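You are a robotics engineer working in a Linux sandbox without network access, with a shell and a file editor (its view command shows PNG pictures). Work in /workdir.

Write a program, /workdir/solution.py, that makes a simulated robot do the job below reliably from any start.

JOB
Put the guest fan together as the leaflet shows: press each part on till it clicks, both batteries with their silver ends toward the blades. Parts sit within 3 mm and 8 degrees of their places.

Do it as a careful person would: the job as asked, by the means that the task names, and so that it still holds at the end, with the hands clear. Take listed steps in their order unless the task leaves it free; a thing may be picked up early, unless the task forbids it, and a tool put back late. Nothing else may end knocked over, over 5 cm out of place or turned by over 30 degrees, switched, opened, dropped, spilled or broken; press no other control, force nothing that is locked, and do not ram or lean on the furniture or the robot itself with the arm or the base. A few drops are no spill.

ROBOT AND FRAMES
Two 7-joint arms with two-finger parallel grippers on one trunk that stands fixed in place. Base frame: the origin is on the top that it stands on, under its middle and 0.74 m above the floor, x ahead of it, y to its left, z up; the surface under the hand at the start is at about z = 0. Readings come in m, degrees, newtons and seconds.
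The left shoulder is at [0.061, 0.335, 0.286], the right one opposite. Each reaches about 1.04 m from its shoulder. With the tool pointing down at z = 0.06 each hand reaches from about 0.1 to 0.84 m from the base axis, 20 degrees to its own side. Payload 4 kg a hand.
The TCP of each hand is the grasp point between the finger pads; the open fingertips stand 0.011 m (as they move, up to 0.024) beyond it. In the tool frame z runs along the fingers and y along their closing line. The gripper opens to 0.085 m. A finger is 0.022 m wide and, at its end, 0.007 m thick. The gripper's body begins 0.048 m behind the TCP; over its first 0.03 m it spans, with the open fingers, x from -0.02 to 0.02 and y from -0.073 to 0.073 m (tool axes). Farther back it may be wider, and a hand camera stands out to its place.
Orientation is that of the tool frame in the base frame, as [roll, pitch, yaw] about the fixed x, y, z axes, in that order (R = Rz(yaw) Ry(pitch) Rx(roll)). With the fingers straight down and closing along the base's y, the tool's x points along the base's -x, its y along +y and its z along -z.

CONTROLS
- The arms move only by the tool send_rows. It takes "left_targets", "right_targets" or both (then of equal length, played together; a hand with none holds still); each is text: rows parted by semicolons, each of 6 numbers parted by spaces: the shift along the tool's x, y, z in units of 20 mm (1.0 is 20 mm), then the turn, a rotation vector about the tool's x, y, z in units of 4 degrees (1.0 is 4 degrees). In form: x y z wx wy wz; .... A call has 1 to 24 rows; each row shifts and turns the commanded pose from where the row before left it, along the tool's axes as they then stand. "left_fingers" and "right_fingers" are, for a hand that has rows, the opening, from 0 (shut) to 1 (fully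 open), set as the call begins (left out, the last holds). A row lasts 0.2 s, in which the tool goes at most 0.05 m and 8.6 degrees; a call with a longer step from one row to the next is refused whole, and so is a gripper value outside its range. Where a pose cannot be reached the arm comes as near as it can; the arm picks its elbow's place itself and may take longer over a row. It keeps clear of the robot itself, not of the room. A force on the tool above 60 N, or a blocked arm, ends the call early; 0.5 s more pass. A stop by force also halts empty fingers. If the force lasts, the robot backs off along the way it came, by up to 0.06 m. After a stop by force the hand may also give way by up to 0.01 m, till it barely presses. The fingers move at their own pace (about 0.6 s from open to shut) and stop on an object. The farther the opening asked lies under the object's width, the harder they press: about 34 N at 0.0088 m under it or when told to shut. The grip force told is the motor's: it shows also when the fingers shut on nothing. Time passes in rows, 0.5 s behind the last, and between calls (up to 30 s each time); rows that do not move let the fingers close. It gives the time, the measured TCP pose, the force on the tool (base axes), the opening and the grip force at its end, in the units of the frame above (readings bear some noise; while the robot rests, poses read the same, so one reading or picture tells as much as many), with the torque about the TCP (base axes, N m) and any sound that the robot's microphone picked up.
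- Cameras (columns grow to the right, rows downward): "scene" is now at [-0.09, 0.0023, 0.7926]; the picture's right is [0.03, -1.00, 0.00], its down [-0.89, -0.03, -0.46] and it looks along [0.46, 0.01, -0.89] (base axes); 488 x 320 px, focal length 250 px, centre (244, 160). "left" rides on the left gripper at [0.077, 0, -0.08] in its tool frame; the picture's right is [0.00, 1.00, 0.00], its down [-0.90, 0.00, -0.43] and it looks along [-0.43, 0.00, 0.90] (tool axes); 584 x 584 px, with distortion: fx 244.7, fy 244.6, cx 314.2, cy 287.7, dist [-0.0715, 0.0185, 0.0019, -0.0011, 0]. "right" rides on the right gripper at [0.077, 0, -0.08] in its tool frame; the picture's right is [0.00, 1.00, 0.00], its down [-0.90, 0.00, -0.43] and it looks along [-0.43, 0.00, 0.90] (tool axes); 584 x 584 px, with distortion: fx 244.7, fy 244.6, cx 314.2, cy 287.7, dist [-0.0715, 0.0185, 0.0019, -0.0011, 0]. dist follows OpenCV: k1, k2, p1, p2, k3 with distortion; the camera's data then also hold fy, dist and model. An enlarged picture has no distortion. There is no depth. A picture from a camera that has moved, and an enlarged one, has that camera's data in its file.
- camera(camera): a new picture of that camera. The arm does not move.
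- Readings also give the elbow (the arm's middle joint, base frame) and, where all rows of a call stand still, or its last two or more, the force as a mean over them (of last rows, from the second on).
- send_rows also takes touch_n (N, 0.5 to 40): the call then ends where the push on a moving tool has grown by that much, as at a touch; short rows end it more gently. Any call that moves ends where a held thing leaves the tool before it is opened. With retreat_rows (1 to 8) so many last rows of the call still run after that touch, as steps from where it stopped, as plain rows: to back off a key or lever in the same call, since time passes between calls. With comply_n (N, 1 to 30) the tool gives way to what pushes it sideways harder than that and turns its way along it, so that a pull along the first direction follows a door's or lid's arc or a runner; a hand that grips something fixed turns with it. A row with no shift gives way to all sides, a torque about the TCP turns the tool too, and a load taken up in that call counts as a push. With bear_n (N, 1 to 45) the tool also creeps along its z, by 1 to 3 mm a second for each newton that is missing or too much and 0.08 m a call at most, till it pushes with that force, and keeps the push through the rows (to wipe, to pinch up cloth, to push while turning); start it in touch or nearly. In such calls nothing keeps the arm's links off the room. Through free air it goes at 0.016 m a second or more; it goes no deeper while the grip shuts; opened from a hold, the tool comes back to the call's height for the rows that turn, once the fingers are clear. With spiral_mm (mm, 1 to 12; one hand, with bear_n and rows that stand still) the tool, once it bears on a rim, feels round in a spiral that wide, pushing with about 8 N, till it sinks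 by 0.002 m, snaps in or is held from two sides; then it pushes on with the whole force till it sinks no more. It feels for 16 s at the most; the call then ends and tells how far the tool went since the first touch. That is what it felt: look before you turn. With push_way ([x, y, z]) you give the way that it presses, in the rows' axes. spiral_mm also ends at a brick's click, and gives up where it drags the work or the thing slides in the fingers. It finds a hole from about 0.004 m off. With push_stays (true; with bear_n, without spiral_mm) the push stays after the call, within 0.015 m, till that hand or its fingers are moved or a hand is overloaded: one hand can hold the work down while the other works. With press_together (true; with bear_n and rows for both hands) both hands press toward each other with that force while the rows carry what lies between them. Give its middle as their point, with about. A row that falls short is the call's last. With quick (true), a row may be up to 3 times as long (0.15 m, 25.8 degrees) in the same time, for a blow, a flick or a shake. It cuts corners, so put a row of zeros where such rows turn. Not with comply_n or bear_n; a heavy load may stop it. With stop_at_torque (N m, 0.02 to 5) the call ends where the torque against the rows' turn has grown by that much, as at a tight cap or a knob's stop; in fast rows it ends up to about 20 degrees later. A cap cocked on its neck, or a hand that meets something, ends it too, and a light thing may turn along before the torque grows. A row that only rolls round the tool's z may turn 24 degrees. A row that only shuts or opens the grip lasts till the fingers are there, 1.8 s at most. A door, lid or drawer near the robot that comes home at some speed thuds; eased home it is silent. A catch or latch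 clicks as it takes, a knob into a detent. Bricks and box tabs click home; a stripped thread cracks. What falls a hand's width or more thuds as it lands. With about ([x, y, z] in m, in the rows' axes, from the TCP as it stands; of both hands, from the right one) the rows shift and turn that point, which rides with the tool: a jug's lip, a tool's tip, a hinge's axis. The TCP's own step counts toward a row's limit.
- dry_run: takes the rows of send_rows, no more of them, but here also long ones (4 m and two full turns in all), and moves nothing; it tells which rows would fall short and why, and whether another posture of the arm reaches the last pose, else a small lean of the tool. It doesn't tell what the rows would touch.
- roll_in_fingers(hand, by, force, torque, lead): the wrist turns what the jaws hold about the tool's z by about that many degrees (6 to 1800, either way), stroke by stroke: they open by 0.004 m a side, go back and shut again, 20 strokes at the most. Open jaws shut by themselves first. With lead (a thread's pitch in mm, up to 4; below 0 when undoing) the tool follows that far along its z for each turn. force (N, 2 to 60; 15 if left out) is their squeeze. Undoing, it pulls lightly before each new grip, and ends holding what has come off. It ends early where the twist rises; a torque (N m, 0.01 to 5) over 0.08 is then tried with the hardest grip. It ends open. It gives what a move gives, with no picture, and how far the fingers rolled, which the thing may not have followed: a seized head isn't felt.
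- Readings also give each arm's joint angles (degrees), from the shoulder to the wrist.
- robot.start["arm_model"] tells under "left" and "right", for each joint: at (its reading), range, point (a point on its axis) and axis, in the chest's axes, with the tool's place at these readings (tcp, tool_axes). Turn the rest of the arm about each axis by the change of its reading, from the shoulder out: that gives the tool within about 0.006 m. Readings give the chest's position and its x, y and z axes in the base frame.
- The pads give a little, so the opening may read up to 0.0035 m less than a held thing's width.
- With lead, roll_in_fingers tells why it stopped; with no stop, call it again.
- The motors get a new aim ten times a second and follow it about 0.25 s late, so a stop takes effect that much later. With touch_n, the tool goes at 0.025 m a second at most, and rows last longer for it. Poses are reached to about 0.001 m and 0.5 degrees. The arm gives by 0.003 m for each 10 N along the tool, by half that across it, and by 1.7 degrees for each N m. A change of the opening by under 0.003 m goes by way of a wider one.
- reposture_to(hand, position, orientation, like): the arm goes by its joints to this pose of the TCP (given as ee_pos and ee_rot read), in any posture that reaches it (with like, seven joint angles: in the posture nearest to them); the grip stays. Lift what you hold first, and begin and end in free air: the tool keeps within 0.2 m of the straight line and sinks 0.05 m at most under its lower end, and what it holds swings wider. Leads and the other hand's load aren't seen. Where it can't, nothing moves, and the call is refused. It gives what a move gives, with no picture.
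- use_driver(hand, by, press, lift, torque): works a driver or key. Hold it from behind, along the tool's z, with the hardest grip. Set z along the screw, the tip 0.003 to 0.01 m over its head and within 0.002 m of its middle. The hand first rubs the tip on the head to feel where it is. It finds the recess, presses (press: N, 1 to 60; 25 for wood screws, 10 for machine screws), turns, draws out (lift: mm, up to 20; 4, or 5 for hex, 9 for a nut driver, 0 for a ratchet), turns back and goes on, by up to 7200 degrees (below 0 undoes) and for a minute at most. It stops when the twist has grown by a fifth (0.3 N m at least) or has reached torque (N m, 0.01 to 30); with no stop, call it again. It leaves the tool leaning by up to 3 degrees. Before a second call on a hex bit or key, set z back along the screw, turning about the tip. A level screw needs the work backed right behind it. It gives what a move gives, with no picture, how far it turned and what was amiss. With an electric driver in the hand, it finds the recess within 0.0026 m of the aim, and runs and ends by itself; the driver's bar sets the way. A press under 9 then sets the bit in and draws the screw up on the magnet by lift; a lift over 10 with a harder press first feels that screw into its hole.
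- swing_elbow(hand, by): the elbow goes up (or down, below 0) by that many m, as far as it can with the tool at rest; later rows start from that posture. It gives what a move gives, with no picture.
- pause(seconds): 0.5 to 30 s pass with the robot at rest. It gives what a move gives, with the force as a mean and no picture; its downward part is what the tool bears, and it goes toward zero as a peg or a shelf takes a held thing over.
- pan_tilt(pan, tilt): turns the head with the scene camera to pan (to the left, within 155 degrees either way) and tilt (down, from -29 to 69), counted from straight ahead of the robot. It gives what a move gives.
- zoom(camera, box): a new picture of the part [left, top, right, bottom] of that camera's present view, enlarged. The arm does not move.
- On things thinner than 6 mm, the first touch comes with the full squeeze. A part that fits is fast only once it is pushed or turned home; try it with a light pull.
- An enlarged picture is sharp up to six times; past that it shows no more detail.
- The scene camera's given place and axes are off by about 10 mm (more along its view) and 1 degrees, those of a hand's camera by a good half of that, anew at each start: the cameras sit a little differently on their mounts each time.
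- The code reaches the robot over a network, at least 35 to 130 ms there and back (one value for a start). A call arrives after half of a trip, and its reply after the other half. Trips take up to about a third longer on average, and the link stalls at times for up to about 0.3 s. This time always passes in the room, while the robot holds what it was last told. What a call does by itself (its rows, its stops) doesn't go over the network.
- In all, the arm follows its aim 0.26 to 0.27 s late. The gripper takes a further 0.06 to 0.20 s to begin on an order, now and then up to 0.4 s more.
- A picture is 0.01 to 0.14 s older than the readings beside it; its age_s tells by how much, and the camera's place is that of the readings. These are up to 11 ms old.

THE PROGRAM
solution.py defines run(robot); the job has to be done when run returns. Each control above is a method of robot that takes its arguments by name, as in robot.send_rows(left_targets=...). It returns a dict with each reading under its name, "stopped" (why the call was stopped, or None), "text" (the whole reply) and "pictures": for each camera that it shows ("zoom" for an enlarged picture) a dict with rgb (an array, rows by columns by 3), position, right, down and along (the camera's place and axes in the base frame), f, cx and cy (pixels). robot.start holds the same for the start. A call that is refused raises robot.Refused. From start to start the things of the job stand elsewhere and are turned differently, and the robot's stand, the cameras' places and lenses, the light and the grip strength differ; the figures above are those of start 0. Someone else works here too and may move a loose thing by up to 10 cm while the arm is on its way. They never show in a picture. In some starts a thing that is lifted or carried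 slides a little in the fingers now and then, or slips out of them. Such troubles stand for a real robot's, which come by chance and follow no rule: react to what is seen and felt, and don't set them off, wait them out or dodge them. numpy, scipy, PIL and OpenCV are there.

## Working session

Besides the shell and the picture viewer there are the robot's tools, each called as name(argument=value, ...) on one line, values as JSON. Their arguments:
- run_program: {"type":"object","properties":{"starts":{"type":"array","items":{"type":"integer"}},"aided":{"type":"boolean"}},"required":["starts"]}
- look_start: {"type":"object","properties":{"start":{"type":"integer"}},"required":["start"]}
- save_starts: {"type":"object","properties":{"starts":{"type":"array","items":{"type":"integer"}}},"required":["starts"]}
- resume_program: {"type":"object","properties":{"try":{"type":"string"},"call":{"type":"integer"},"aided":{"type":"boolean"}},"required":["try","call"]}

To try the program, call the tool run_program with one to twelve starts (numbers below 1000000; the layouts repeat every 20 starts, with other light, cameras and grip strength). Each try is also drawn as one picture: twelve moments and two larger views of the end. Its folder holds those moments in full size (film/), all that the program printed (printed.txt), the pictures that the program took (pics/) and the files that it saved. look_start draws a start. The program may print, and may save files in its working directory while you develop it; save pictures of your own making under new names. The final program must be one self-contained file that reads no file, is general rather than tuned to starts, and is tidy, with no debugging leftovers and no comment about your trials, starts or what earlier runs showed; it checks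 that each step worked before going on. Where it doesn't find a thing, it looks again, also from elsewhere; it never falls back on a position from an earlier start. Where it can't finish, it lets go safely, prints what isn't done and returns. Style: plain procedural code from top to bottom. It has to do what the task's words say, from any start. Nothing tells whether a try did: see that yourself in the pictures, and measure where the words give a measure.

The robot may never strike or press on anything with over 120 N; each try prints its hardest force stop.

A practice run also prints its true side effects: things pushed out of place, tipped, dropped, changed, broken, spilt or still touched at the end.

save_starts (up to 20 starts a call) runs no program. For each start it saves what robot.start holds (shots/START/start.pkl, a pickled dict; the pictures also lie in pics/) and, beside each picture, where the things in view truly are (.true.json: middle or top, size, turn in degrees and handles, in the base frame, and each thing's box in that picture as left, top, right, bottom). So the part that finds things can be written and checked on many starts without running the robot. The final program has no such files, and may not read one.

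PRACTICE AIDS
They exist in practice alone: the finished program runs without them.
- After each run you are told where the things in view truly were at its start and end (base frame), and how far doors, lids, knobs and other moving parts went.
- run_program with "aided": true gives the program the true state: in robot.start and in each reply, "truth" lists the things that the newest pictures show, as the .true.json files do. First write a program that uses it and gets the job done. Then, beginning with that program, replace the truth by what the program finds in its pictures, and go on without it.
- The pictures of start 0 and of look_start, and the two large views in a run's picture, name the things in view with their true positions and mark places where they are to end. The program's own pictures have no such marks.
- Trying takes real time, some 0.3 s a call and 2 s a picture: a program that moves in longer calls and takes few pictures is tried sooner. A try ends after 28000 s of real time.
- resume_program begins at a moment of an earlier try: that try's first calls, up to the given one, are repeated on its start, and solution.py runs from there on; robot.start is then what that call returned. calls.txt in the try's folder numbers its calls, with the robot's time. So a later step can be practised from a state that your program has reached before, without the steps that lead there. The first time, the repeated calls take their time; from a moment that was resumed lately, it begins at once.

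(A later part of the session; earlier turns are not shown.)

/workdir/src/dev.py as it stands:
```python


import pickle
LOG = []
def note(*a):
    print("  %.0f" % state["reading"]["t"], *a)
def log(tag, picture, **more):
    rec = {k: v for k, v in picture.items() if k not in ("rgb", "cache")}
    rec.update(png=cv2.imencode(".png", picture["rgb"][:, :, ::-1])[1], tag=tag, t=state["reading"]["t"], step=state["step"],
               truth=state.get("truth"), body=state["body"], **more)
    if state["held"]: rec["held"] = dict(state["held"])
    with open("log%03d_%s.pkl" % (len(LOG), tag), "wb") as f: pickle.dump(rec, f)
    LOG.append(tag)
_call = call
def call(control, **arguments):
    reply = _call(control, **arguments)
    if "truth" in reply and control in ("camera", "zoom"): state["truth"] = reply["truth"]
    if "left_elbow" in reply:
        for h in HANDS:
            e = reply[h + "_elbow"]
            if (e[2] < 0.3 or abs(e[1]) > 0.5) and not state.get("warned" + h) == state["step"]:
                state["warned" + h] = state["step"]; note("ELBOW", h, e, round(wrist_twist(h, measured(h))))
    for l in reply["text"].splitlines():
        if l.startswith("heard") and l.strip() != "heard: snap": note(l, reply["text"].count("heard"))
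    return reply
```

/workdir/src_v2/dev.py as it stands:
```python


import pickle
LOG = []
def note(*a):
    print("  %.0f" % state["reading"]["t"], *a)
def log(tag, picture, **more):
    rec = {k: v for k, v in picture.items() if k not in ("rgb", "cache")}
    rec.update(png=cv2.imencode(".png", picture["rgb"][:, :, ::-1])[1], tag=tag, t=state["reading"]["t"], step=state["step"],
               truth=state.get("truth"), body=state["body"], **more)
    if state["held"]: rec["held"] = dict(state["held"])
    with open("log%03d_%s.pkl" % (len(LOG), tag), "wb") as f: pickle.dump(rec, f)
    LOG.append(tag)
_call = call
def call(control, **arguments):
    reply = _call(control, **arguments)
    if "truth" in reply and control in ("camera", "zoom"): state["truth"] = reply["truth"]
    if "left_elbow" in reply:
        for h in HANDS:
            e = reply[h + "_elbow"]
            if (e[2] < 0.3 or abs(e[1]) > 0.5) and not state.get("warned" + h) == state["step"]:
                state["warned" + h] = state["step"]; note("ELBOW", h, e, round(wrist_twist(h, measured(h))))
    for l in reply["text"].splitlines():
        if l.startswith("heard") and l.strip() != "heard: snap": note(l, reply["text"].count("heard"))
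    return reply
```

```bash
cd /workdir; ls; cat mk.sh; wc -l src/*.py; ls runs | tail -20
```

```text
ba.py
ba2.py
ba3.py
base.py
base2.py
cal0.pkl
devutil.py
fall.py
fitbody.py
fitbody2.py
fitdim.py
gaps.py
gaps2.py
geo1.py
geo2.py
geo3.py
geo4.py
lay.py
lg.py
m.png
m2.png
mk.sh
mont.py
mos.py
pics
reach.py
runs
shots
solution.py
src
src_v1
src_v2
start0
tbody.py
tfall.py
theld.py
tpart.py
tsv.py
tsv2.py
tsv3.py
tsv4.py
tv.py
#!/bin/bash
cd /workdir
cat src/p1.py src/p2.py src/p3.py src/p3a.py src/p3c.py src/p3e.py src/p3b.py src/p3d.py src/p4.py src/dev.py src/dev2.py > solution.py
(cd /tmp && PYTHONPATH=/workdir:$PYTHONPATH PYTHONDONTWRITEBYTECODE=1 python -c "import solution")
    78 src/aid.py
    25 src/dev.py
    39 src/dev2.py
   356 src/p1.py
    70 src/p2.py
   307 src/p3.py
   218 src/p3a.py
    66 src/p3b.py
   120 src/p3c.py
   110 src/p3d.py
   121 src/p3e.py
   480 src/p4.py
   104 src/x1.py
   101 src/x2.py
    87 src/x3.py
    19 src/x4.py
    19 src/x5.py
    11 src/x6.py
    14 src/x7.py
    17 src/x8.py
    77 src/x9.py
  2439 total
026_start83
026_start84
026_start86
026_start88
026_start90
027_start80
028_start49
028_start51
028_start83
028_start86
028_start92
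028_start99
029_start100
029_start101
029_start103
029_start106
029_start108
029_start113
029_start114
029_start117
```

```bash
cd /workdir; cat src/p1.py
```

```text
"""Put the guest fan together: motor, rotor, rotor cap, guard, two batteries, cover, switch cap.

Lengths are in metres, angles in degrees. A pose is a pair (position, rotation matrix).
A part's pose is that of the middle of its foot. The fan body's pose is that of the middle of
its head, with x along the handle.
"""
import cv2
import numpy as np
from scipy.optimize import least_squares
from scipy.spatial import ConvexHull
from scipy.spatial.transform import Rotation

UP = np.array([0.0, 0.0, 1.0])
HANDS = ("left", "right")
SIDE = {"left": 1, "right": -1}
SHOULDER = {"left": np.array([0.061, 0.335, 0.286]), "right": np.array([0.061, -0.335, 0.286])}
UPPER_ARM, FOREARM, HAND_LENGTH = 0.421, 0.314, 0.31
FULL_OPENING, FINGER_HALF_WIDTH = 0.085, 0.011
# Balls (x, y, z, radius) in the tool frame that hold the gripper, its cameras and the wrist.
HAND_BALLS = np.array([[0, 0.012, 0.012, 0.013], [0, -0.012, 0.012, 0.013], [0, 0.04, -0.04, 0.025],
                       [0, -0.04, -0.04, 0.025], [0.083, 0, -0.093, 0.03], [0.055, 0.03, -0.16, 0.025],
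                       [0.055, -0.03, -0.16, 0.025], [0, 0, -0.1, 0.045], [0, 0, -0.2, 0.047], [0, 0, -0.3, 0.06]])
# The robot's own upright posts (x, y, radius, top): the arms' feet and the head's pole.
POSTS = [(0.061, 0.335, 0.055, 0.34), (0.061, -0.335, 0.055, 0.34), (0.03, 0.0, 0.05, 0.03), (-0.02, 0.0, 0.04, 0.9)]
LEAFLET_HALF_WIDTH, LEAFLET_TOP, LEAFLET_LEAN = 0.21, 0.265, 27.0
TRAY_HALF, TRAY_FLOOR, TRAY_RIM = np.array([0.14, 0.12]), 0.005, 0.012
CARRY_HEIGHT = 0.064

# width: across the grip; tip: height of the fingertips above the foot; least: the lowest that a corner of a
# leaning finger may come; entry: height of the foot when it first meets the fan; spins: turns that leave it alike;
# plan: seen from above, it lies within the second figure of a line that reaches the first figure along x.
ANY_TURN = tuple(range(0, 360, 15))
PARTS = {
    "motor": dict(width=0.024, tip=0.0095, least=0.009, height=0.030, entry=0.012, spins=ANY_TURN, plan=(0, 0.012)),
    "rotor": dict(width=0.0238, tip=0.0085, least=0.008, height=0.022, entry=0.035, spins=ANY_TURN, plan=(0, 0.044)),
    "rotor cap": dict(width=0.021, tip=0.0025, least=0.0018, height=0.011, entry=0.043, spins=ANY_TURN, plan=(0, 0.0105)),
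    "guard": dict(width=0.035, tip=0.020, least=0.019, height=0.033, entry=0.027, spins=ANY_TURN, plan=(0, 0.056)),
    "battery": dict(width=0.014, tip=0.003, least=0.0018, height=0.014, entry=0.024, spins=(0,), plan=(0.019, 0.008)),
    "cover": dict(width=0.029, tip=0.006, least=0.003, height=0.018, entry=0.027, spins=(0, 180), plan=(0.048, 0.017)),
    "switch cap": dict(width=0.014, tip=0.0056, least=0.002, height=0.012, entry=0.020, spins=ANY_TURN, plan=(0, 0.007)),
}
COLOURS = {"rotor": "teal", "battery": "blue", "switch cap": "orange"}
# The leaflet's steps: the part, and where its foot belongs along the handle and in height.
STEPS = [("motor", 0.0, 0.0045), ("rotor", 0.0, 0.021), ("rotor cap", 0.0, 0.038), ("guard", 0.0, 0.021),
         ("battery", 0.10605, 0.012), ("battery", 0.16305, 0.012), ("cover", 0.135, 0.012), ("switch cap", 0.064, 0.012)]
CROSSES = np.array([[0.08875, 0.00165, 0.0123], [0.14575, 0.00165, 0.0123]])

state = {}


class Trouble(Exception):
    """A step did not go as planned and has to be begun again."""


# ---------------------------------------------------------------- geometry

def unit(v):
    return v / max(np.linalg.norm(v), 1e-12)


def wrap(angle):
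    return (angle + 180.0) % 360.0 - 180.0


def turn(axis, angle):
    """The rotation about the axis "x", "y" or "z"."""
    i = "xyz".index(axis)
    j, k = (i + 1) % 3, (i + 2) % 3
    R = np.eye(3)
    R[j, j] = R[k, k] = np.cos(np.radians(angle))
    R[k, j] = np.sin(np.radians(angle))
    R[j, k] = -R[k, j]
    return R


def heading(v):
    return float(np.degrees(np.arctan2(v[1], v[0])))


def towards(angle):
    return np.array([np.cos(np.radians(angle)), np.sin(np.radians(angle)), 0.0])


def placed(pose, points):
    """Points given in the frame of this pose, in the frame that the pose is given in."""
    return pose[0] + np.asarray(points, float) @ pose[1].T


def chain(outer, inner):
    return placed(outer, inner[0]), outer[1] @ inner[1]


def inverse(pose):
    return -pose[1].T @ pose[0], pose[1].T


def raised(pose, by):
    return pose[0] + by * UP, pose[1]


def drawn_back(tool, by):
    """The tool's pose moved upwards along the faces of its pads."""
    closing = tool[1][:, 1]
    return tool[0] + by * unit(UP - closing[2] * closing), tool[1]


def apart(one, other):
    """The distance over the table between two poses."""
    return float(np.linalg.norm((one[0] - other[0])[:2]))


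def between(start, goal, count):
    """Poses along the straight line from start to goal, turned like the goal."""
    return [(start[0] + share * (goal[0] - start[0]), goal[1]) for share in np.linspace(0, 1, count + 1)]


def tilt_of(pose):
    return float(np.degrees(np.arccos(np.clip(pose[1][2, 2], -1, 1))))


def spun(pose, angle):
    return pose[0], pose[1] @ turn("z", angle)


def seat_of(step):
    _, along, height = STEPS[step]
    return chain(state["body"], (np.array([along, 0.0, height]), np.eye(3)))


def tool_axes(yaw, lean=0.0):
    """Fingers down, the camera looking towards yaw, the wrist leaning that way by lean."""
    return turn("z", yaw) @ np.diag([-1.0, 1.0, -1.0]) @ turn("y", lean)


def tool_yaw(R):
    return heading(R[:, 1]) - 90.0


def fingertip(width):
    """How far the fingertips stand beyond the TCP at this opening."""
    return float(np.interp(width, [0, 0.015, 0.026, 0.038, 0.051, 0.065, 0.085],
                           [0.0238, 0.0242, 0.0238, 0.0229, 0.0208, 0.0176, 0.011]))


def wrist_from_shoulder(hand, pose):
    return pose[0] - HAND_LENGTH * pose[1][:, 2] - SHOULDER[hand]


def wrist_twist(hand, pose):
    """About the last joint's angle: 0 with the camera on the side away from the shoulder."""
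    return wrap(tool_yaw(pose[1]) + 180.0 - heading(wrist_from_shoulder(hand, pose)))


def upright_posture(hand, pose):
    """Rough joint angles for this pose with the elbow on top."""
    w = wrist_from_shoulder(hand, pose)
    span = min(np.linalg.norm(w), UPPER_ARM + FOREARM - 0.001)
    bend = np.arccos(max(-1.0, (span ** 2 - UPPER_ARM ** 2 - FOREARM ** 2) / (2 * UPPER_ARM * FOREARM)))
    lift = np.arccos(w[2] / np.linalg.norm(w)) - np.arctan2(FOREARM * np.sin(bend), UPPER_ARM + FOREARM * np.cos(bend))
    wrist = (turn("z", heading(w)) @ turn("y", np.degrees(lift + bend))).T @ pose[1]
    rolls = [-heading(w), heading(wrist[:, 2]), heading(wrist[2] * [1, -1, 0])]
    first, fifth, last = (SIDE[hand] * wrap(roll) for roll in rolls)
    return [first, float(np.degrees(lift)), 0.0, float(np.degrees(bend)), fifth, float(np.degrees(np.arccos(wrist[2, 2]))), last]


def leaflet_gap(pose):
    """How far the hand is from the leaflet, whose pose is that of its lower edge, with x into it."""
    if state["leaflet"] is None:
        return 1.0
    x, y, z = placed(chain(inverse(state["leaflet"]), pose), HAND_BALLS[:, :3]).T
    before = z * np.sin(np.radians(LEAFLET_LEAN)) - x * np.cos(np.radians(LEAFLET_LEAN))
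    return float((np.maximum(before, np.maximum(abs(y) - LEAFLET_HALF_WIDTH, z - LEAFLET_TOP)) - HAND_BALLS[:, 3]).min())


def post_gap(pose):
    x, y, z = placed(pose, HAND_BALLS[:, :3]).T
    return float(min((np.maximum(np.hypot(x - px, y - py) - radius, z - top) - HAND_BALLS[:, 3]).min()
                     for px, py, radius, top in POSTS))


def strain(hand, pose):
    """How awkward this pose is for the hand: 0 for an easy one, over 10 for one that it cannot take."""
    span = np.linalg.norm(wrist_from_shoulder(hand, pose))
    twist, (*_, forearm_roll, _, wrist_roll) = abs(wrist_twist(hand, pose)), upright_posture(hand, pose)
    excesses = [(0.31 - span) / 0.011, (span - 0.67) / 0.015, (twist - 70) / 60, (twist - 125) / 12,
                (abs(forearm_roll) - 25) / 30, (abs(wrist_roll) - 135) / 12,
                (0.035 - leaflet_gap(pose)) / 0.009, (0.045 - post_gap(pose)) / 0.008]
    return sum(max(0.0, excess) ** 2 for excess in excesses)


# ---------------------------------------------------------------- moving

def call(control, **arguments):
    reply = getattr(state["robot"], control)(**arguments)
    if "left_ee_pos" in reply:
        state["reading"] = reply
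    state["heard"] += [line for line in reply["text"].splitlines() if line.startswith("heard")]
    return reply


def reading(hand, name):
    return state["reading"][hand + "_" + name]


def measured(hand, reply=None):
    reply = reply or state["reading"]
    return np.array(reply[hand + "_ee_pos"], float), Rotation.from_euler("xyz", reply[hand + "_ee_rot"], degrees=True).as_matrix()


def clicked():
    return any("snap" in sound or "click" in sound for sound in state["heard"])


def rows_through(start, poses, step):
    """The rows that lead from start through poses, and the pose that each row ends at."""
    rows, ends = [], []
    p, R = start
    for goal, axes in poses:
        twist = Rotation.from_matrix(R.T @ axes).as_rotvec()
        count = int(max(1, np.ceil(np.linalg.norm(goal - p) / step), np.ceil(np.degrees(np.linalg.norm(twist)) / 8.4)))
        shift, part_turn = (goal - p) / count, Rotation.from_rotvec(twist / count).as_matrix()
        for _ in range(count):
            rows.append(np.r_[R.T @ shift / 0.02, np.degrees(twist) / count / 4])
            p, R = p + shift, R @ part_turn
            ends.append((p, R))
    return rows, ends


def follow(hand, poses, step=0.04, opening=None, rest=0, **options):
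    """Send the hand through poses. Returns whether a touch ended it; any other stop is trouble."""
    rows, ends = rows_through(state["aim"][hand], poses, step)
    rows, ends = rows + [np.zeros(6)] * rest, ends + ends[-1:] * rest
    if opening is not None:
        options[hand + "_fingers"] = float(np.clip(opening / FULL_OPENING, 0, 1))
    state["parked"][hand] = False
    for first in range(0, len(rows), 24):
        before = state["aim"][hand][0]
        text = "; ".join(" ".join("%.4f" % v for v in row) for row in rows[first:first + 24])
        stopped = call("send_rows", **{hand + "_targets": text}, **options)["stopped"]
        p, R = state["aim"][hand] = ends[first:first + 24][-1]
        if stopped and "as was asked" in stopped:
            way = unit(p - before)
            state["aim"][hand] = (before + way * ((measured(hand)[0] - before) @ way), R)
            return True
        if stopped:
            state["aim"][hand] = measured(hand)
            raise Trouble(stopped)
    return False


def move(hand, poses, **options):
    """Move through free air; the aim is kept in step with where the hand really goes."""
    if follow(hand, poses, **options):
        raise Trouble("the %s hand touched something on its way" % hand)
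    (p, R), (at, axes) = state["aim"][hand], measured(hand)
    off = Rotation.from_matrix(R.T @ axes).as_rotvec()
    state["aim"][hand] = (p + 0.3 * (at - p), R @ Rotation.from_rotvec(0.3 * off).as_matrix())


def set_fingers(hand, opening):
    follow(hand, [state["aim"][hand]], opening=opening, rest=4)


def settle(hand, pose, within=0.0004, tries=6):
    """Nudge the hand till its fingertips really stand where this pose has them. Returns how far off they are."""
    tips = [0, 0, 0.024]
    for attempt in range(tries + 1):
        off = placed(pose, tips) - placed(measured(hand), tips)
        if np.linalg.norm(off * [1, 1, 0.6]) < within or attempt == tries:
            break
        if np.linalg.norm(off) > 0.006 or abs(reading(hand, "wrist_force")[2]) > 6:
            raise Trouble("the %s hand does not get to its place" % hand)
        follow(hand, [(state["aim"][hand][0] + 0.55 * off, state["aim"][hand][1])])
    return float(np.linalg.norm(off[:2]))


def route(hand, start, goal, bow=0.0):
    """Poses from start to goal, bowed to the left, that do not wind the wrist up and keep off the shoulder and the leaflet."""
    wrists = [wrist_from_shoulder(hand, pose) for pose in (start, goal)]
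    swing = wrist_twist(hand, goal) - wrist_twist(hand, start) + wrap(heading(wrists[1]) - heading(wrists[0]))
    rest = Rotation.from_matrix(start[1].T @ turn("z", -swing) @ goal[1]).as_rotvec()
    least_span = min([0.32] + [np.hypot(*wrist[:2]) for wrist in wrists])
    least_gap = min(0.03, leaflet_gap(start), leaflet_gap(goal))
    way = goal[0] - start[0]
    count = int(max(np.hypot(np.linalg.norm(way), 3 * bow) / 0.024, np.hypot(swing, np.degrees(np.linalg.norm(rest))) / 8)) + 1
    poses = []
    for share in np.arange(1, count) / count:
        p = start[0] + share * way + bow * np.sin(np.pi * share) * unit(np.cross(UP, way))
        R = turn("z", share * swing) @ start[1] @ Rotation.from_rotvec(share * rest).as_matrix()
        outwards = wrist_from_shoulder(hand, (p, R)) * [1, 1, 0]
        p = p + unit(outwards) * max(0.0, least_span - np.linalg.norm(outwards))
        while leaflet_gap((p, R)) < least_gap:
            p = p - 0.004 * state["leaflet"][1][:, 0]
        poses.append((p, R))
    return poses + [goal]


def fly(hand, poses, rest=0, **options):
    """Move through poses leg by leg, and between the legs bring the elbow back on top if it has swung to a side."""
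    leg = []
    for number, pose in enumerate(poses, 1):
        leg.append(pose)
        turned = state["aim"][hand][1].T @ pose[1]
        if number < len(poses) and turned[2, 2] > 0.96 and turned[0, 0] > 0.4:
            continue
        move(hand, leg, rest=rest * (number == len(poses)), **options)
        leg, elbow = [], np.array(reading(hand, "elbow"))
        aside = SIDE[hand] * (elbow - SHOULDER[hand]) @ towards(heading(wrist_from_shoulder(hand, pose)) + 90)
        if abs(aside) > 0.16 or aside > 0.05 and SIDE[hand] * elbow[1] > 0.42:
            note("swing", hand, elbow, round(aside, 2))
            call("swing_elbow", hand=hand, by=0.3)
            move(hand, [pose], rest=rest * (number == len(poses)))


def park_pose(hand):
    out = 10.0 * SIDE[hand]
    R = tool_axes(out + 180, 30)
    return SHOULDER[hand] + 0.28 * towards(out) + 0.49 * UP + HAND_LENGTH * R[:, 2], R


def aloft(hand, pose, height):
    """An easy pose at this height, more or less over the given one."""
    outwards = (pose[0] - SHOULDER[hand]) * [1, 1, 0]
    p = SHOULDER[hand] + unit(outwards) * np.clip(np.linalg.norm(outwards), 0.33, 0.56)
    return np.array([min(p[0], 0.42), p[1], height]), tool_axes(heading(outwards) + 180, 10)


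def lift_to(hand, height):
    pose = state["aim"][hand]
    if pose[0][2] < height:
        move(hand, [raised(pose, height - pose[0][2])], step=0.02)


def park(hand):
    """Take the hand out of the way of the other one and of the scene camera."""
    if state["parked"][hand]:
        return
    lift_to(hand, 0.11)
    pose = state["aim"][hand]
    if pose[0][2] < 0.3:
        fly(hand, route(hand, pose, aloft(hand, pose, 0.2)))
    lift_to(hand, 0.38)
    goal = park_pose(hand)
    call("reposture_to", hand=hand, position=goal[0].tolist(), like=upright_posture(hand, goal),
         orientation=Rotation.from_matrix(goal[1]).as_euler("xyz", degrees=True).tolist())
    state["aim"][hand], state["parked"][hand] = measured(hand), True


def travel(hand, goal, **options):
    """Bring the hand to a pose above the things on the table, with the other hand out of the way."""
    park(HANDS[1 - HANDS.index(hand)])
    start, poses = state["aim"][hand], []
    if state["parked"][hand]:
        poses = route(hand, start, aloft(hand, goal, 0.3))
        start = poses[-1]
    fly(hand, poses + (clear_route if state["held"] else route)(hand, start, goal), **options)
```

```bash
cd /workdir; cat src/p4.py
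```

```text
# ---------------------------------------------------------------- keeping clear of things

def obstacles(but=None):
    """Points along the upper edges of all that stands on the table."""
    things = [(thing["kind"], thing["pose"]) for thing in state["things"] if thing is not but]
    things += [("body", state["body"])] + [(STEPS[step][0], seat_of(step)) for step in range(state["step"])]
    return np.concatenate([placed(pose, FOOTPRINTS[kind]) for kind, pose in things])


def near(points, position, distance):
    return points[np.linalg.norm(points[:, :2] - position[:2], axis=1) < distance]


def finger_gap(tool, opening, points):
    """How near the fingers come to these points."""
    x, y, z = placed(inverse(tool), points).T
    above = fingertip(opening) - z
    outer = opening / 2 + np.interp(above, [0.002, 0.006, 0.02, 0.07], [0.007, 0.012, 0.014, 0.05])
    return float(np.maximum(np.maximum(abs(x) - FINGER_HALF_WIDTH, abs(y) - outer), -above).min(initial=1.0))


def lowest_corner(tool, opening):
    """The height of the lowest corner of the fingers."""
    corners = [[a * FINGER_HALF_WIDTH, b * (opening / 2 + 0.007), fingertip(opening)] for a in (1, -1) for b in (1, -1)]
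    return float(placed(tool, corners)[:, 2].min())


def hand_gap(tool, points):
    """How near the gripper's body and its camera come to the table or to these points."""
    middles, radii = placed(tool, HAND_BALLS[2:, :3]), HAND_BALLS[2:, 3]
    distances = np.linalg.norm(middles[:, None] - points, axis=2).min(1, initial=1.0)
    return float((np.minimum(distances, middles[:, 2] - TRAY_FLOOR) - radii).min())


def tallest_under(tool, points):
    """The height of the tallest of these points under the held part; 0 if there is none."""
    length, radius = PARTS[state["held"]["kind"]]["plan"]
    position, axes = chain(tool, state["held"]["in_hand"])
    x, y, _ = ((points - position) @ turn("z", heading(axes[:, 0]))).T
    return float(points[np.hypot(np.maximum(abs(x) - length, 0), y) < radius + 0.007, 2].max(initial=0.0))


def exposure(poses, points):
    """The length of a route with the held part. Stretches over other things, where it could not fall softly, count sixfold."""
    return sum(apart(before, pose) * (1 + 5 * (tallest_under(pose, points) > 0)) for before, pose in zip(poses, poses[1:]))


def clear_route(hand, start, goal):
    """A route for the held part that leads round the other things where that is easy."""
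    points, widest = obstacles(), max(0.38, abs(start[0][1]), abs(goal[0][1])) + 0.01
    routes = [route(hand, start, goal, bow) for bow in (0, 0.035, -0.035, 0.07, -0.07, 0.12, -0.12)]
    routes = routes[:1] + [poses for poses in routes[1:] if max(abs(p[1]) for p, _ in poses) < widest]
    return min(routes, key=lambda poses: exposure([start] + poses, points) + 0.05 * max(strain(hand, pose) for pose in poses))


def skim_height(start, goal):
    """The lowest that the held part's foot may be on the straight way between these poses of the tool."""
    held, points, poses = state["held"], obstacles(), between(start, goal, 14)
    height = max(tallest_under(pose, points) for pose in poses) + 0.007
    while height < CARRY_HEIGHT and min(finger_gap(raised(pose, height - chain(pose, held["in_hand"])[0][2]), held["grip"]["width"], points)
                                        for pose in poses) < 0.005:
        height += 0.003
    return min(height, CARRY_HEIGHT)


# ---------------------------------------------------------------- choosing grips

def make_grip(kind, yaw, lean, shift, slack, width=None):
    """A way to hold a part: the tool's pose in the part's frame, and the opening to come down with."""
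    part = PARTS[kind]
    width = width or part["width"]
    R = tool_axes(yaw, lean)
    low_corner = FINGER_HALF_WIDTH * abs(R[2, 0]) - shift * R[2, 0]
    tips = max(part["tip"], part["least"] + low_corner) * UP + shift * R[:, 0]
    cost = (lean / 20) ** 2 + (abs(shift) / 0.004) ** 2 * (kind != "switch cap") + (0.014 - slack) / 0.006
    return dict(pose=(tips - fingertip(width) * R[:, 2], R), width=width, opening=width + slack, cost=cost,
                name=(kind, yaw, lean, shift, width))


def grips_for(kind):
    leans = {"cover": (-12, 0, 12, 25, 38), "battery": (-10, 0, 10)}.get(kind, (-15, -8, 0, 8, 15, 22))
    shifts = {"switch cap": (-0.0042, 0.0042, 0.006), "cover": (0,), "battery": (-0.002, 0, 0.002)}.get(kind, (-0.003, 0, 0.003))
    return [make_grip(kind, yaw, lean, shift, slack) for yaw in ((0, 180) if kind == "battery" else (0,))
            for lean in leans for shift in shifts for slack in (0.012, 0.005)]


def spare_grips_for(kind):
    """Grips that do for moving a part to a better place, though not for fitting it."""
    if kind == "battery":
        return [make_grip(kind, yaw, lean, shift, 0.012, width=0.051)
                for yaw in (90, -90) for lean in (-15, 0, 15, 25) for shift in (-0.005, 0, 0.005)]
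    if kind == "cover":
        return [make_grip(kind, 0, lean, shift, 0.008) for lean in (-10, 0, 10) for shift in (-0.02, 0.02)]
    return []


def tipped_grips_for(kind):
    """Grips round the middle of a part that has tipped over."""
    part = PARTS[kind]
    if kind == "cover":
        ways = [(turn("x", roll) @ tool_axes(0, lean), 0.0175) for roll in (90, -90) for lean in (-15, 0, 15)]
        holds = [(0, -0.004, 0.0), (0, -0.001, 0.5)]
    else:
        ways = [(tool_axes(0, lean), part["width"]) for lean in range(-180, 180, 10)]
        holds = [(shift, depth, 400 * (0.005 - depth) + 150 * abs(shift)) for shift in (0, 0.004, -0.004, 0.007, -0.007) for depth in (0.002, 0.0035, 0.005)]
    middle = min(part["height"] / 2, 0.009) * UP
    return [dict(pose=(middle + R @ [shift, 0, depth - fingertip(width)], R), width=width, opening=width + slack, cost=cost + (0.014 - slack) / 0.006,
                 name=(kind, "tipped", R[:, 2].round(2), shift, depth))
            for R, width in ways for shift, depth, cost in holds for slack in (0.012, 0.005)]


def most_upright(kind, grip):
    """The most upright pose in which a part held thus can be let go, relative to a place on the table."""
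    turns = [turn("x", roll) @ tool_axes(0, lean) for roll in ((0, 50, -50) if kind == "cover" else (0,)) for lean in range(-50, 51, 10)]
    choices = []
    for R in [grip["pose"][1]] + turns:
        part = chain((np.zeros(3), R), inverse(grip["pose"]))
        lift = -min(lowest_of(kind, part), lowest_corner((np.zeros(3), R), grip["width"]))
        if hand_gap((lift * UP, R), np.zeros((0, 3))) > 0:
            choices.append((tilt_of(part) / 10 + 600 * (lowest_of(kind, part) + lift), (np.array([0, 0, part[0][2] + lift]), part[1])))
    return min(choices, key=lambda choice: choice[0])


def best_rescue(thing):
    """The cost, hand, grip and turn for picking up a part that leans, lies on something or has tipped over."""
    kind, pose = thing["kind"], thing["pose"]
    tipped = tilt_of(pose) > 40
    if tipped and kind in ("rotor", "guard"):
        return np.inf, None, None, None
    points = near(obstacles(but=thing), pose[0], 0.2)
    close, floor = near(points, pose[0], 0.075), max(floor_at(pose[0]), lowest_of(kind, pose))
    spins = PARTS[kind]["spins"]
    choices = [(np.inf, None, None, None)]
    for grip in tipped_grips_for(kind) if tipped else grips_for(kind) + spare_grips_for(kind):
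        tools = [(spin, chain(spun(pose, spin), grip["pose"])) for spin in spins]
        tools = [(spin, tool) for spin, tool in tools if tool[1][2, 2] < -0.65 and abs(tool[1][2, 1]) < (0.2 if tipped else 0.55)
                 and lowest_corner(tool, grip["opening"]) > floor + 0.0012 and hand_gap(tool, points) > 0]
        left_over = most_upright(kind, grip)[0] if tools else 0
        for spin, tool in tools:
            cost = grip["cost"] + left_over + 10 * tool[1][2, 1] ** 2 + min(25.0, (max(0.0, 0.003 - finger_gap(tool, grip["opening"], close)) / 0.001) ** 2)
            choices += [(cost + max(strain(hand, tool), strain(hand, raised(tool, 0.065))) + 6 * failures(hand, tool), hand, grip, spin) for hand in HANDS]
    return min(choices, key=lambda choice: choice[0])


def slot_height(grip, spin):
    """How far above its seat the switch cap is when the fingers are about to meet the guard or the cover."""
    edges = np.array([[-0.0087, 0, 0.0222], [-0.011, 0, 0.0254], [0.009, 0, 0.018]])
    pose = chain((np.zeros(3), turn("z", spin)), grip["pose"])
    for height in np.arange(0.005, 0.03, 0.0005):
        if finger_gap(raised(pose, height), grip["opening"], edges) > 0.001:
            break
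    return height


def failures(hand, tool):
    """How often this hand has failed in about this pose during the present step."""
    return sum(hand == other and np.linalg.norm(tool[0] - bad[0]) < 0.03 and np.trace(tool[1].T @ bad[1]) > 2.85
               for other, bad in state["failed"])


def easiest_spin(hand, pose, grip, spins, points=None):
    """The cost and the turn with which the hand best holds a part at this pose."""
    choices = []
    for spin in spins:
        tool = chain(spun(pose, spin), grip["pose"])
        cost = max(strain(hand, tool), strain(hand, raised(tool, 0.065)))
        if points is not None and cost < 30:
            cost += min(12.0, (max(0.0, 0.004 - finger_gap(tool, grip["opening"], points)) / 0.0016) ** 2)
            cost += 6 * failures(hand, tool)
        choices.append((cost, spin))
    return min(choices)


def easiest_seating(hand, grip, step):
    kind = STEPS[step][0]
    if kind != "switch cap":
        return easiest_spin(hand, seat_of(step), grip, PARTS[kind]["spins"])
    return min((easiest_spin(hand, seat_of(step), grip, [spin])[0] + (slot_height(grip, spin) / 0.008) ** 3, spin)
               for spin in (0, 180))


def best_pick(thing, grips, step=None):
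    """The cost, hand, grip and turn for picking a thing up; with a step, for fitting it too."""
    points = near(obstacles(but=thing), thing["pose"][0], 0.075)
    choices = []
    for hand in HANDS:
        for grip in grips:
            cost, spin = easiest_spin(hand, thing["pose"], grip, PARTS[thing["kind"]]["spins"], points)
            if step is not None and cost < 30:
                cost += easiest_seating(hand, grip, step)[0]
            choices.append((cost + grip["cost"] + 0.4 * state["parked"][hand], hand, grip, spin))
    return min(choices, key=lambda choice: choice[0])


def free_spots(kind, close_to):
    """Places on the bare table or on a tray with room for this part, the nearest and most central first."""
    points, room = obstacles(), sum(PARTS[kind]["plan"]) + 0.025
    spots = [np.array([x, y, 0.0]) for x in np.arange(0.16, 0.47, 0.02) for y in np.arange(-0.36, 0.37, 0.02)]
    if state["leaflet"] is not None:
        spots = [spot for spot in spots if placed(inverse(state["leaflet"]), spot)[0] < -room - 0.03]
    spots = [spot + floor_at(spot) * UP for spot in spots if not len(near(points, spot, room))]
    return sorted(spots, key=lambda spot: np.linalg.norm((spot - close_to)[:2]) + 3 * max(0.0, abs(spot[1]) - 0.16))


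def stopovers(hand):
    """Poses to set the held part down at, the best first: near by, and easy to fit from."""
    held, here, points = state["held"], held_pose(hand)[0], obstacles()
    kind, lying = held["kind"], most_upright(held["kind"], held["grip"])[1]
    upright, best = [grip for grip in grips_for(kind) if grip["cost"] < 0.4], []
    for spot in free_spots(kind, here)[:60:8]:
        choices = []
        for spin in range(0, 360, 30):
            pose = chain((spot, turn("z", spin)), lying)
            tool = tool_for(pose)
            cost = max(strain(hand, tool), strain(hand, raised(tool, 0.065))) + 5 * np.linalg.norm(spot - here)
            cost += 20 * (hand_gap(tool, points) < 0 or finger_gap(tool, held["grip"]["opening"], points) < 0.005)
            if len(PARTS[kind]["spins"]) < 3 and cost < 10:
                cost += min(10.0, best_pick(dict(kind=kind, pose=(spot, turn("z", spin))), upright, held["step"])[0]) - 10
            choices.append((cost, pose))
        best.append(min(choices, key=lambda choice: choice[0]))
    return [pose for cost, pose in sorted(best, key=lambda choice: choice[0]) if cost < 20]


# ---------------------------------------------------------------- handling parts

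def holding(hand):
    held = state["held"]
    return held is not None and reading(hand, "finger_force") > 8 and \
        -0.004 < reading(hand, "gripper_width") - held["grip"]["width"] < 0.003


def tool_for(part_pose):
    """The tool's pose that has the held part at this pose."""
    return chain(part_pose, inverse(state["held"]["in_hand"]))


def held_pose(hand):
    return chain(measured(hand), state["held"]["in_hand"])


def push(hand):
    return reading(hand, "wrist_force")[2]


def pick_up(hand, thing, grip, spin):
    kind, pose, pictures = thing["kind"], thing["pose"], []
    tool = chain(spun(pose, spin), grip["pose"])
    state["last_place"] = pose[0]
    travel(hand, drawn_back(tool, 0.085), opening=grip["opening"], rest=2)
    if lies_well(kind, pose):
        pictures.append(look(hand, kind, pose, 0.025))
        pose = measure_part(kind, pose, pictures[0])
        tool = chain(spun(pose, spin), grip["pose"])
    clear = placed(pose, SHAPES[kind]["points"])[:, 2].max() + 0.008 - lowest_corner(tool, grip["opening"])
    move(hand, [drawn_back(tool, clear)], step=0.02, rest=2)
    pictures.append(look(hand, kind, pose, 0.006))
    thing["pose"] = confirm_part(kind, pose, pictures)
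    pose = spun(thing["pose"], spin)
    tool = chain(pose, grip["pose"])
    state["failed"].append((hand, tool))
    move(hand, [drawn_back(tool, clear)], step=0.01)
    if follow(hand, [tool], step=0.003, touch_n=4) and measured(hand)[0][2] > tool[0][2] + 0.0015:
        raise Trouble("a finger came down on something beside the %s" % kind)
    settle(hand, tool, within=0.0005, tries=4)
    set_fingers(hand, 0.0)
    found, nominal = chain(inverse(measured(hand)), pose), inverse(grip["pose"])
    lean = np.degrees(Rotation.from_matrix(found[1] @ nominal[1].T).as_rotvec()[1])
    in_hand = (np.array([found[0][0], nominal[0][1], found[0][2]]), turn("y", lean) @ nominal[1])
    state["held"] = dict(kind=kind, step=state["step"], hand=hand, grip=grip, spin=spin, in_hand=in_hand, as_gripped=in_hand)
    state["things"] = [other for other in state["things"] if other is not thing]
    check_held(hand)
    state["failed"].pop()
    move(hand, [raised(state["aim"][hand], CARRY_HEIGHT - min(pose[0][2], lowest_of(kind, pose)))], step=0.012)


def carry(hand, part_pose):
    """Bring the held part over this pose."""
    lift_to(hand, measured(hand)[0][2] + CARRY_HEIGHT - held_pose(hand)[0][2] - 0.002)
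    travel(hand, tool_for(raised(part_pose, CARRY_HEIGHT - part_pose[0][2])))
    if not holding(hand):
        raise Trouble("the %s is no longer held" % state["held"]["kind"])


def let_go(hand):
    """Take the load off the fingers, open them a little and draw them up."""
    if push(hand) > 3:
        follow(hand, [raised(state["aim"][hand], min(0.008, (push(hand) - 2) / 3000))])
    set_fingers(hand, state["held"]["grip"]["width"] + 0.008)
    state["held"] = None
    move(hand, [drawn_back(state["aim"][hand], 0.03)], step=0.008)
    lift_to(hand, 0.11)


def set_down(hand):
    """Stand the held part on a free place of the table or of a tray, as upright as the grip allows."""
    kind = state["held"]["kind"]
    for pose in stopovers(hand)[:4]:
        state["last_place"] = pose[0]
        carry(hand, pose)
        if not follow(hand, [tool_for(raised(pose, 0.01))], step=0.005, touch_n=3):
            follow(hand, [tool_for(raised(pose, -0.008))], step=0.0015, touch_n=3)
        position, axes = held_pose(hand)
        if position[2] < pose[0][2] + 0.007:
            let_go(hand)
            state["things"].append(dict(kind=kind, pose=(np.r_[position[:2], floor_at(position)], turn("z", heading(axes[:, 0])))))
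            return
    raise Trouble("there is no free place for the %s" % kind)


def line_up(hand, step, spin, height):
    """Bring the held part this high over its seat, looking at the fan and at the part on the way."""
    lift_to(hand, measured(hand)[0][2] + CARRY_HEIGHT - held_pose(hand)[0][2] - 0.002)
    measure_body(hand, tool_for(raised(spun(seat_of(step), spin), CARRY_HEIGHT - STEPS[step][2])))
    check_held(hand)
    seat, here = spun(seat_of(step), spin), state["aim"][hand]
    low = max(height + seat[0][2], skim_height(here, tool_for(seat)))
    note("skim", round(low * 1e3), (placed(inverse(state["body"]), held_pose(hand)[0]) * 1e3).round())
    move(hand, [raised(here, low - held_pose(hand)[0][2])], step=0.012)
    move(hand, [tool_for(raised(seat, low - seat[0][2]))], step=0.015)
    move(hand, [tool_for(raised(seat, height))], step=0.005, touch_n=5, rest=2)
    check_held(hand)
    move(hand, [tool_for(raised(seat, height))], step=0.005)
    settle(hand, tool_for(raised(seat, height)))
    return seat


def press(hand, above_seat):
    """Push down till it clicks. above_seat() tells how far the part still has to go. Returns whether it clicked."""
    follow(hand, [raised(state["aim"][hand], -above_seat() - 0.001)], step=0.001, touch_n=9)
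    for _ in range(30):
        trace(hand, above_seat())
        if clicked() and push(hand) > 6 or push(hand) > (28 if above_seat() < 0.008 else 14) or above_seat() < -0.005:
            break
        follow(hand, [raised(state["aim"][hand], -0.001)], rest=1)
    return clicked()


def press_on(hand, step):
    """Press the held part home and let go of it."""
    kind, _, seat_height = STEPS[step]
    for _ in range(3):
        spin = easiest_seating(hand, state["held"]["grip"], step)[1]
        seat = line_up(hand, step, spin, PARTS[kind]["entry"] + 0.005 - seat_height)
        if press(hand, lambda: held_pose(hand)[0][2] - seat[0][2]):
            let_go(hand)
            return
        move(hand, [raised(state["aim"][hand], 0.025)], step=0.005)
    raise Trouble("the %s does not click" % kind)


def set_on_stem(hand, step):
    """The fingers do not fit between guard and cover, so the switch cap is first set loosely on its stem."""
    grip = state["held"]["grip"]
    spin = easiest_seating(hand, grip, step)[1]
    seat = line_up(hand, step, spin, slot_height(grip, spin) + 0.007)
    lowest = tool_for(raised(seat, slot_height(grip, wrap(heading(seat[1][:, 0]) - heading(state["body"][1][:, 0])))))
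    follow(hand, [lowest], step=0.001, touch_n=2.5)
    lowest = raised(lowest, max(0.0, measured(hand)[0][2] - lowest[0][2]))
    if settle(hand, lowest, within=0.00035, tries=14) > 0.001:
        raise Trouble("the switch cap does not come over its stem")
    let_go(hand)


def best_poke(step):
    """The cost, the hand and its pose relative to the seat for pressing the switch cap with a corner of the shut fingers."""
    choices = []
    for yaw, lean, along in ((180, 36, -0.0003), (180, 31, -0.0016), (0, -33, -0.001), (0, 51, 0.0006)):
        for roll in (-15, 0, 15):
            R = turn("x", roll) @ tool_axes(yaw, lean)
            corner = R @ [-np.sign(lean) * FINGER_HALF_WIDTH, 0, fingertip(0.0)]
            touch = (np.array([along, 0, PARTS["switch cap"]["height"]]) - corner, R)
            tool = chain(seat_of(step), touch)
            for hand in HANDS:
                cost = max(strain(hand, tool), strain(hand, raised(tool, 0.07))) + 0.4 * state["parked"][hand]
                choices.append((cost + abs(roll) / 8 + (lean < 0) + 200 * abs(along) + 6 * failures(hand, tool), hand, touch))
    return min(choices, key=lambda choice: choice[0])


def poke_home(step):
    """Press the switch cap home where it stands on its stem."""
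    cost, hand, touch = best_poke(step)
    note("poke", round(cost, 1), hand, touch[1][:, 2].round(2))
    state["failed"].append((hand, chain(seat_of(step), touch)))
    for shift in (0.0, 0.0008, -0.0008):
        set_fingers(hand, 0.0)
        measure_body(hand, raised(chain(seat_of(step), touch), 0.07))
        move(hand, [raised(chain(seat_of(step), touch), 0.07)])
        move(hand, [raised(chain(seat_of(step), touch), 0.016)], step=0.005, touch_n=5)
        tool = chain(seat_of(step), (touch[0] + [shift, 0, 0], touch[1]))
        move(hand, [raised(tool, 0.012)], step=0.005)
        settle(hand, raised(tool, 0.012))
        home = press(hand, lambda: measured(hand)[0][2] - tool[0][2])
        move(hand, [raised(state["aim"][hand], 0.025)], step=0.008)
        move(hand, [raised(tool, 0.07)], step=0.02)
        if home:
            return
    raise Trouble("the switch cap does not click")


def fit_part(step, careful):
    """One try at a step of the leaflet. It ends with a click, or with the part moved to a better place."""
    kind = STEPS[step][0]
    candidates = [thing for thing in state["things"] if thing["kind"] == kind and lies_well(kind, thing["pose"])]
    if careful or not candidates:
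        thing = search_for(kind)
        candidates = [thing] if thing else [other for other in state["things"] if other["kind"] == kind]
    if not candidates:
        raise Trouble("the %s is nowhere to be seen" % kind)
    thing = candidates[0]
    if kind == "switch cap" and apart(thing["pose"], seat_of(step)) < 0.005 and tilt_of(thing["pose"]) < 30:
        poke_home(step)
        return
    if lies_well(kind, thing["pose"]):
        picks = [(best_pick(thing, grips_for(kind), step), thing) for thing in candidates]
        (cost, hand, grip, spin), thing = min(picks, key=lambda pick: pick[0][0])
        spare = best_pick(thing, grips_for(kind) + spare_grips_for(kind)) if cost > 8 else [np.inf]
        stopover = spare[0] + 5 < cost
    else:
        spare, stopover = best_rescue(thing), True
    if stopover:
        cost, hand, grip, spin = spare
    if cost > 4 or stopover: note("plan", kind, round(cost, 1), hand, grip and grip["name"][1:], spin, "stopover" * stopover)
    if cost > 45:
        state["mistaken"].append((kind, thing["pose"][0]))
        raise Trouble("there is no way to grip the %s" % kind)
    pick_up(hand, thing, grip, spin)
    if stopover:
        set_down(hand)
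    elif kind == "switch cap":
        set_on_stem(hand, step)
        if not clicked():
            poke_home(step)
    else:
        press_on(hand, step)


def make_safe():
    """Set down what is held, open the hands and take them up."""
    held = state["held"]
    if held and held["step"] == state["step"] and holding(held["hand"]):
        set_down(held["hand"])
    if state["held"]:
        state["last_place"] = held_pose(held["hand"])[0]
        let_go(held["hand"])
    for hand in HANDS:
        if state["aim"][hand][0][2] < 0.08:
            follow(hand, [drawn_back(state["aim"][hand], 0.012)], step=0.005)
            set_fingers(hand, reading(hand, "gripper_width") + 0.012 * (reading(hand, "gripper_width") > 0.005))
        park(hand)


def run(robot):
    state.update(robot=robot, reading=robot.start, heard=[], parked=dict.fromkeys(HANDS, False), leaflet=None, body=None,
                 things=[], hints={}, held=None, failed=[], mistaken=[], last_place=np.zeros(3), step=0, mounts={})
    state["aim"] = {hand: measured(hand) for hand in HANDS}
    lost_track, tries = True, 0
    while state["step"] < len(STEPS) and tries < 12:
        tries += 1
        try:
            if lost_track:
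                make_safe()
                survey()
            fit_part(state["step"], careful=tries > 1)
            lost_track = False
        except (Trouble, robot.Refused) as trouble:
            print("Trying again:", trouble)
            lost_track = True
        if clicked():
            state.update(step=state["step"] + 1, heard=[], failed=[], mistaken=[])
            tries = 0
    for _ in range(3):
        try:
            make_safe()
            break
        except (Trouble, robot.Refused) as trouble:
            print("While taking the hands away:", trouble)
    left_over = [kind for kind, _, _ in STEPS[state["step"]:]]
    print("Not fitted: " + ", ".join(left_over) if left_over else "The fan is put together.")
```

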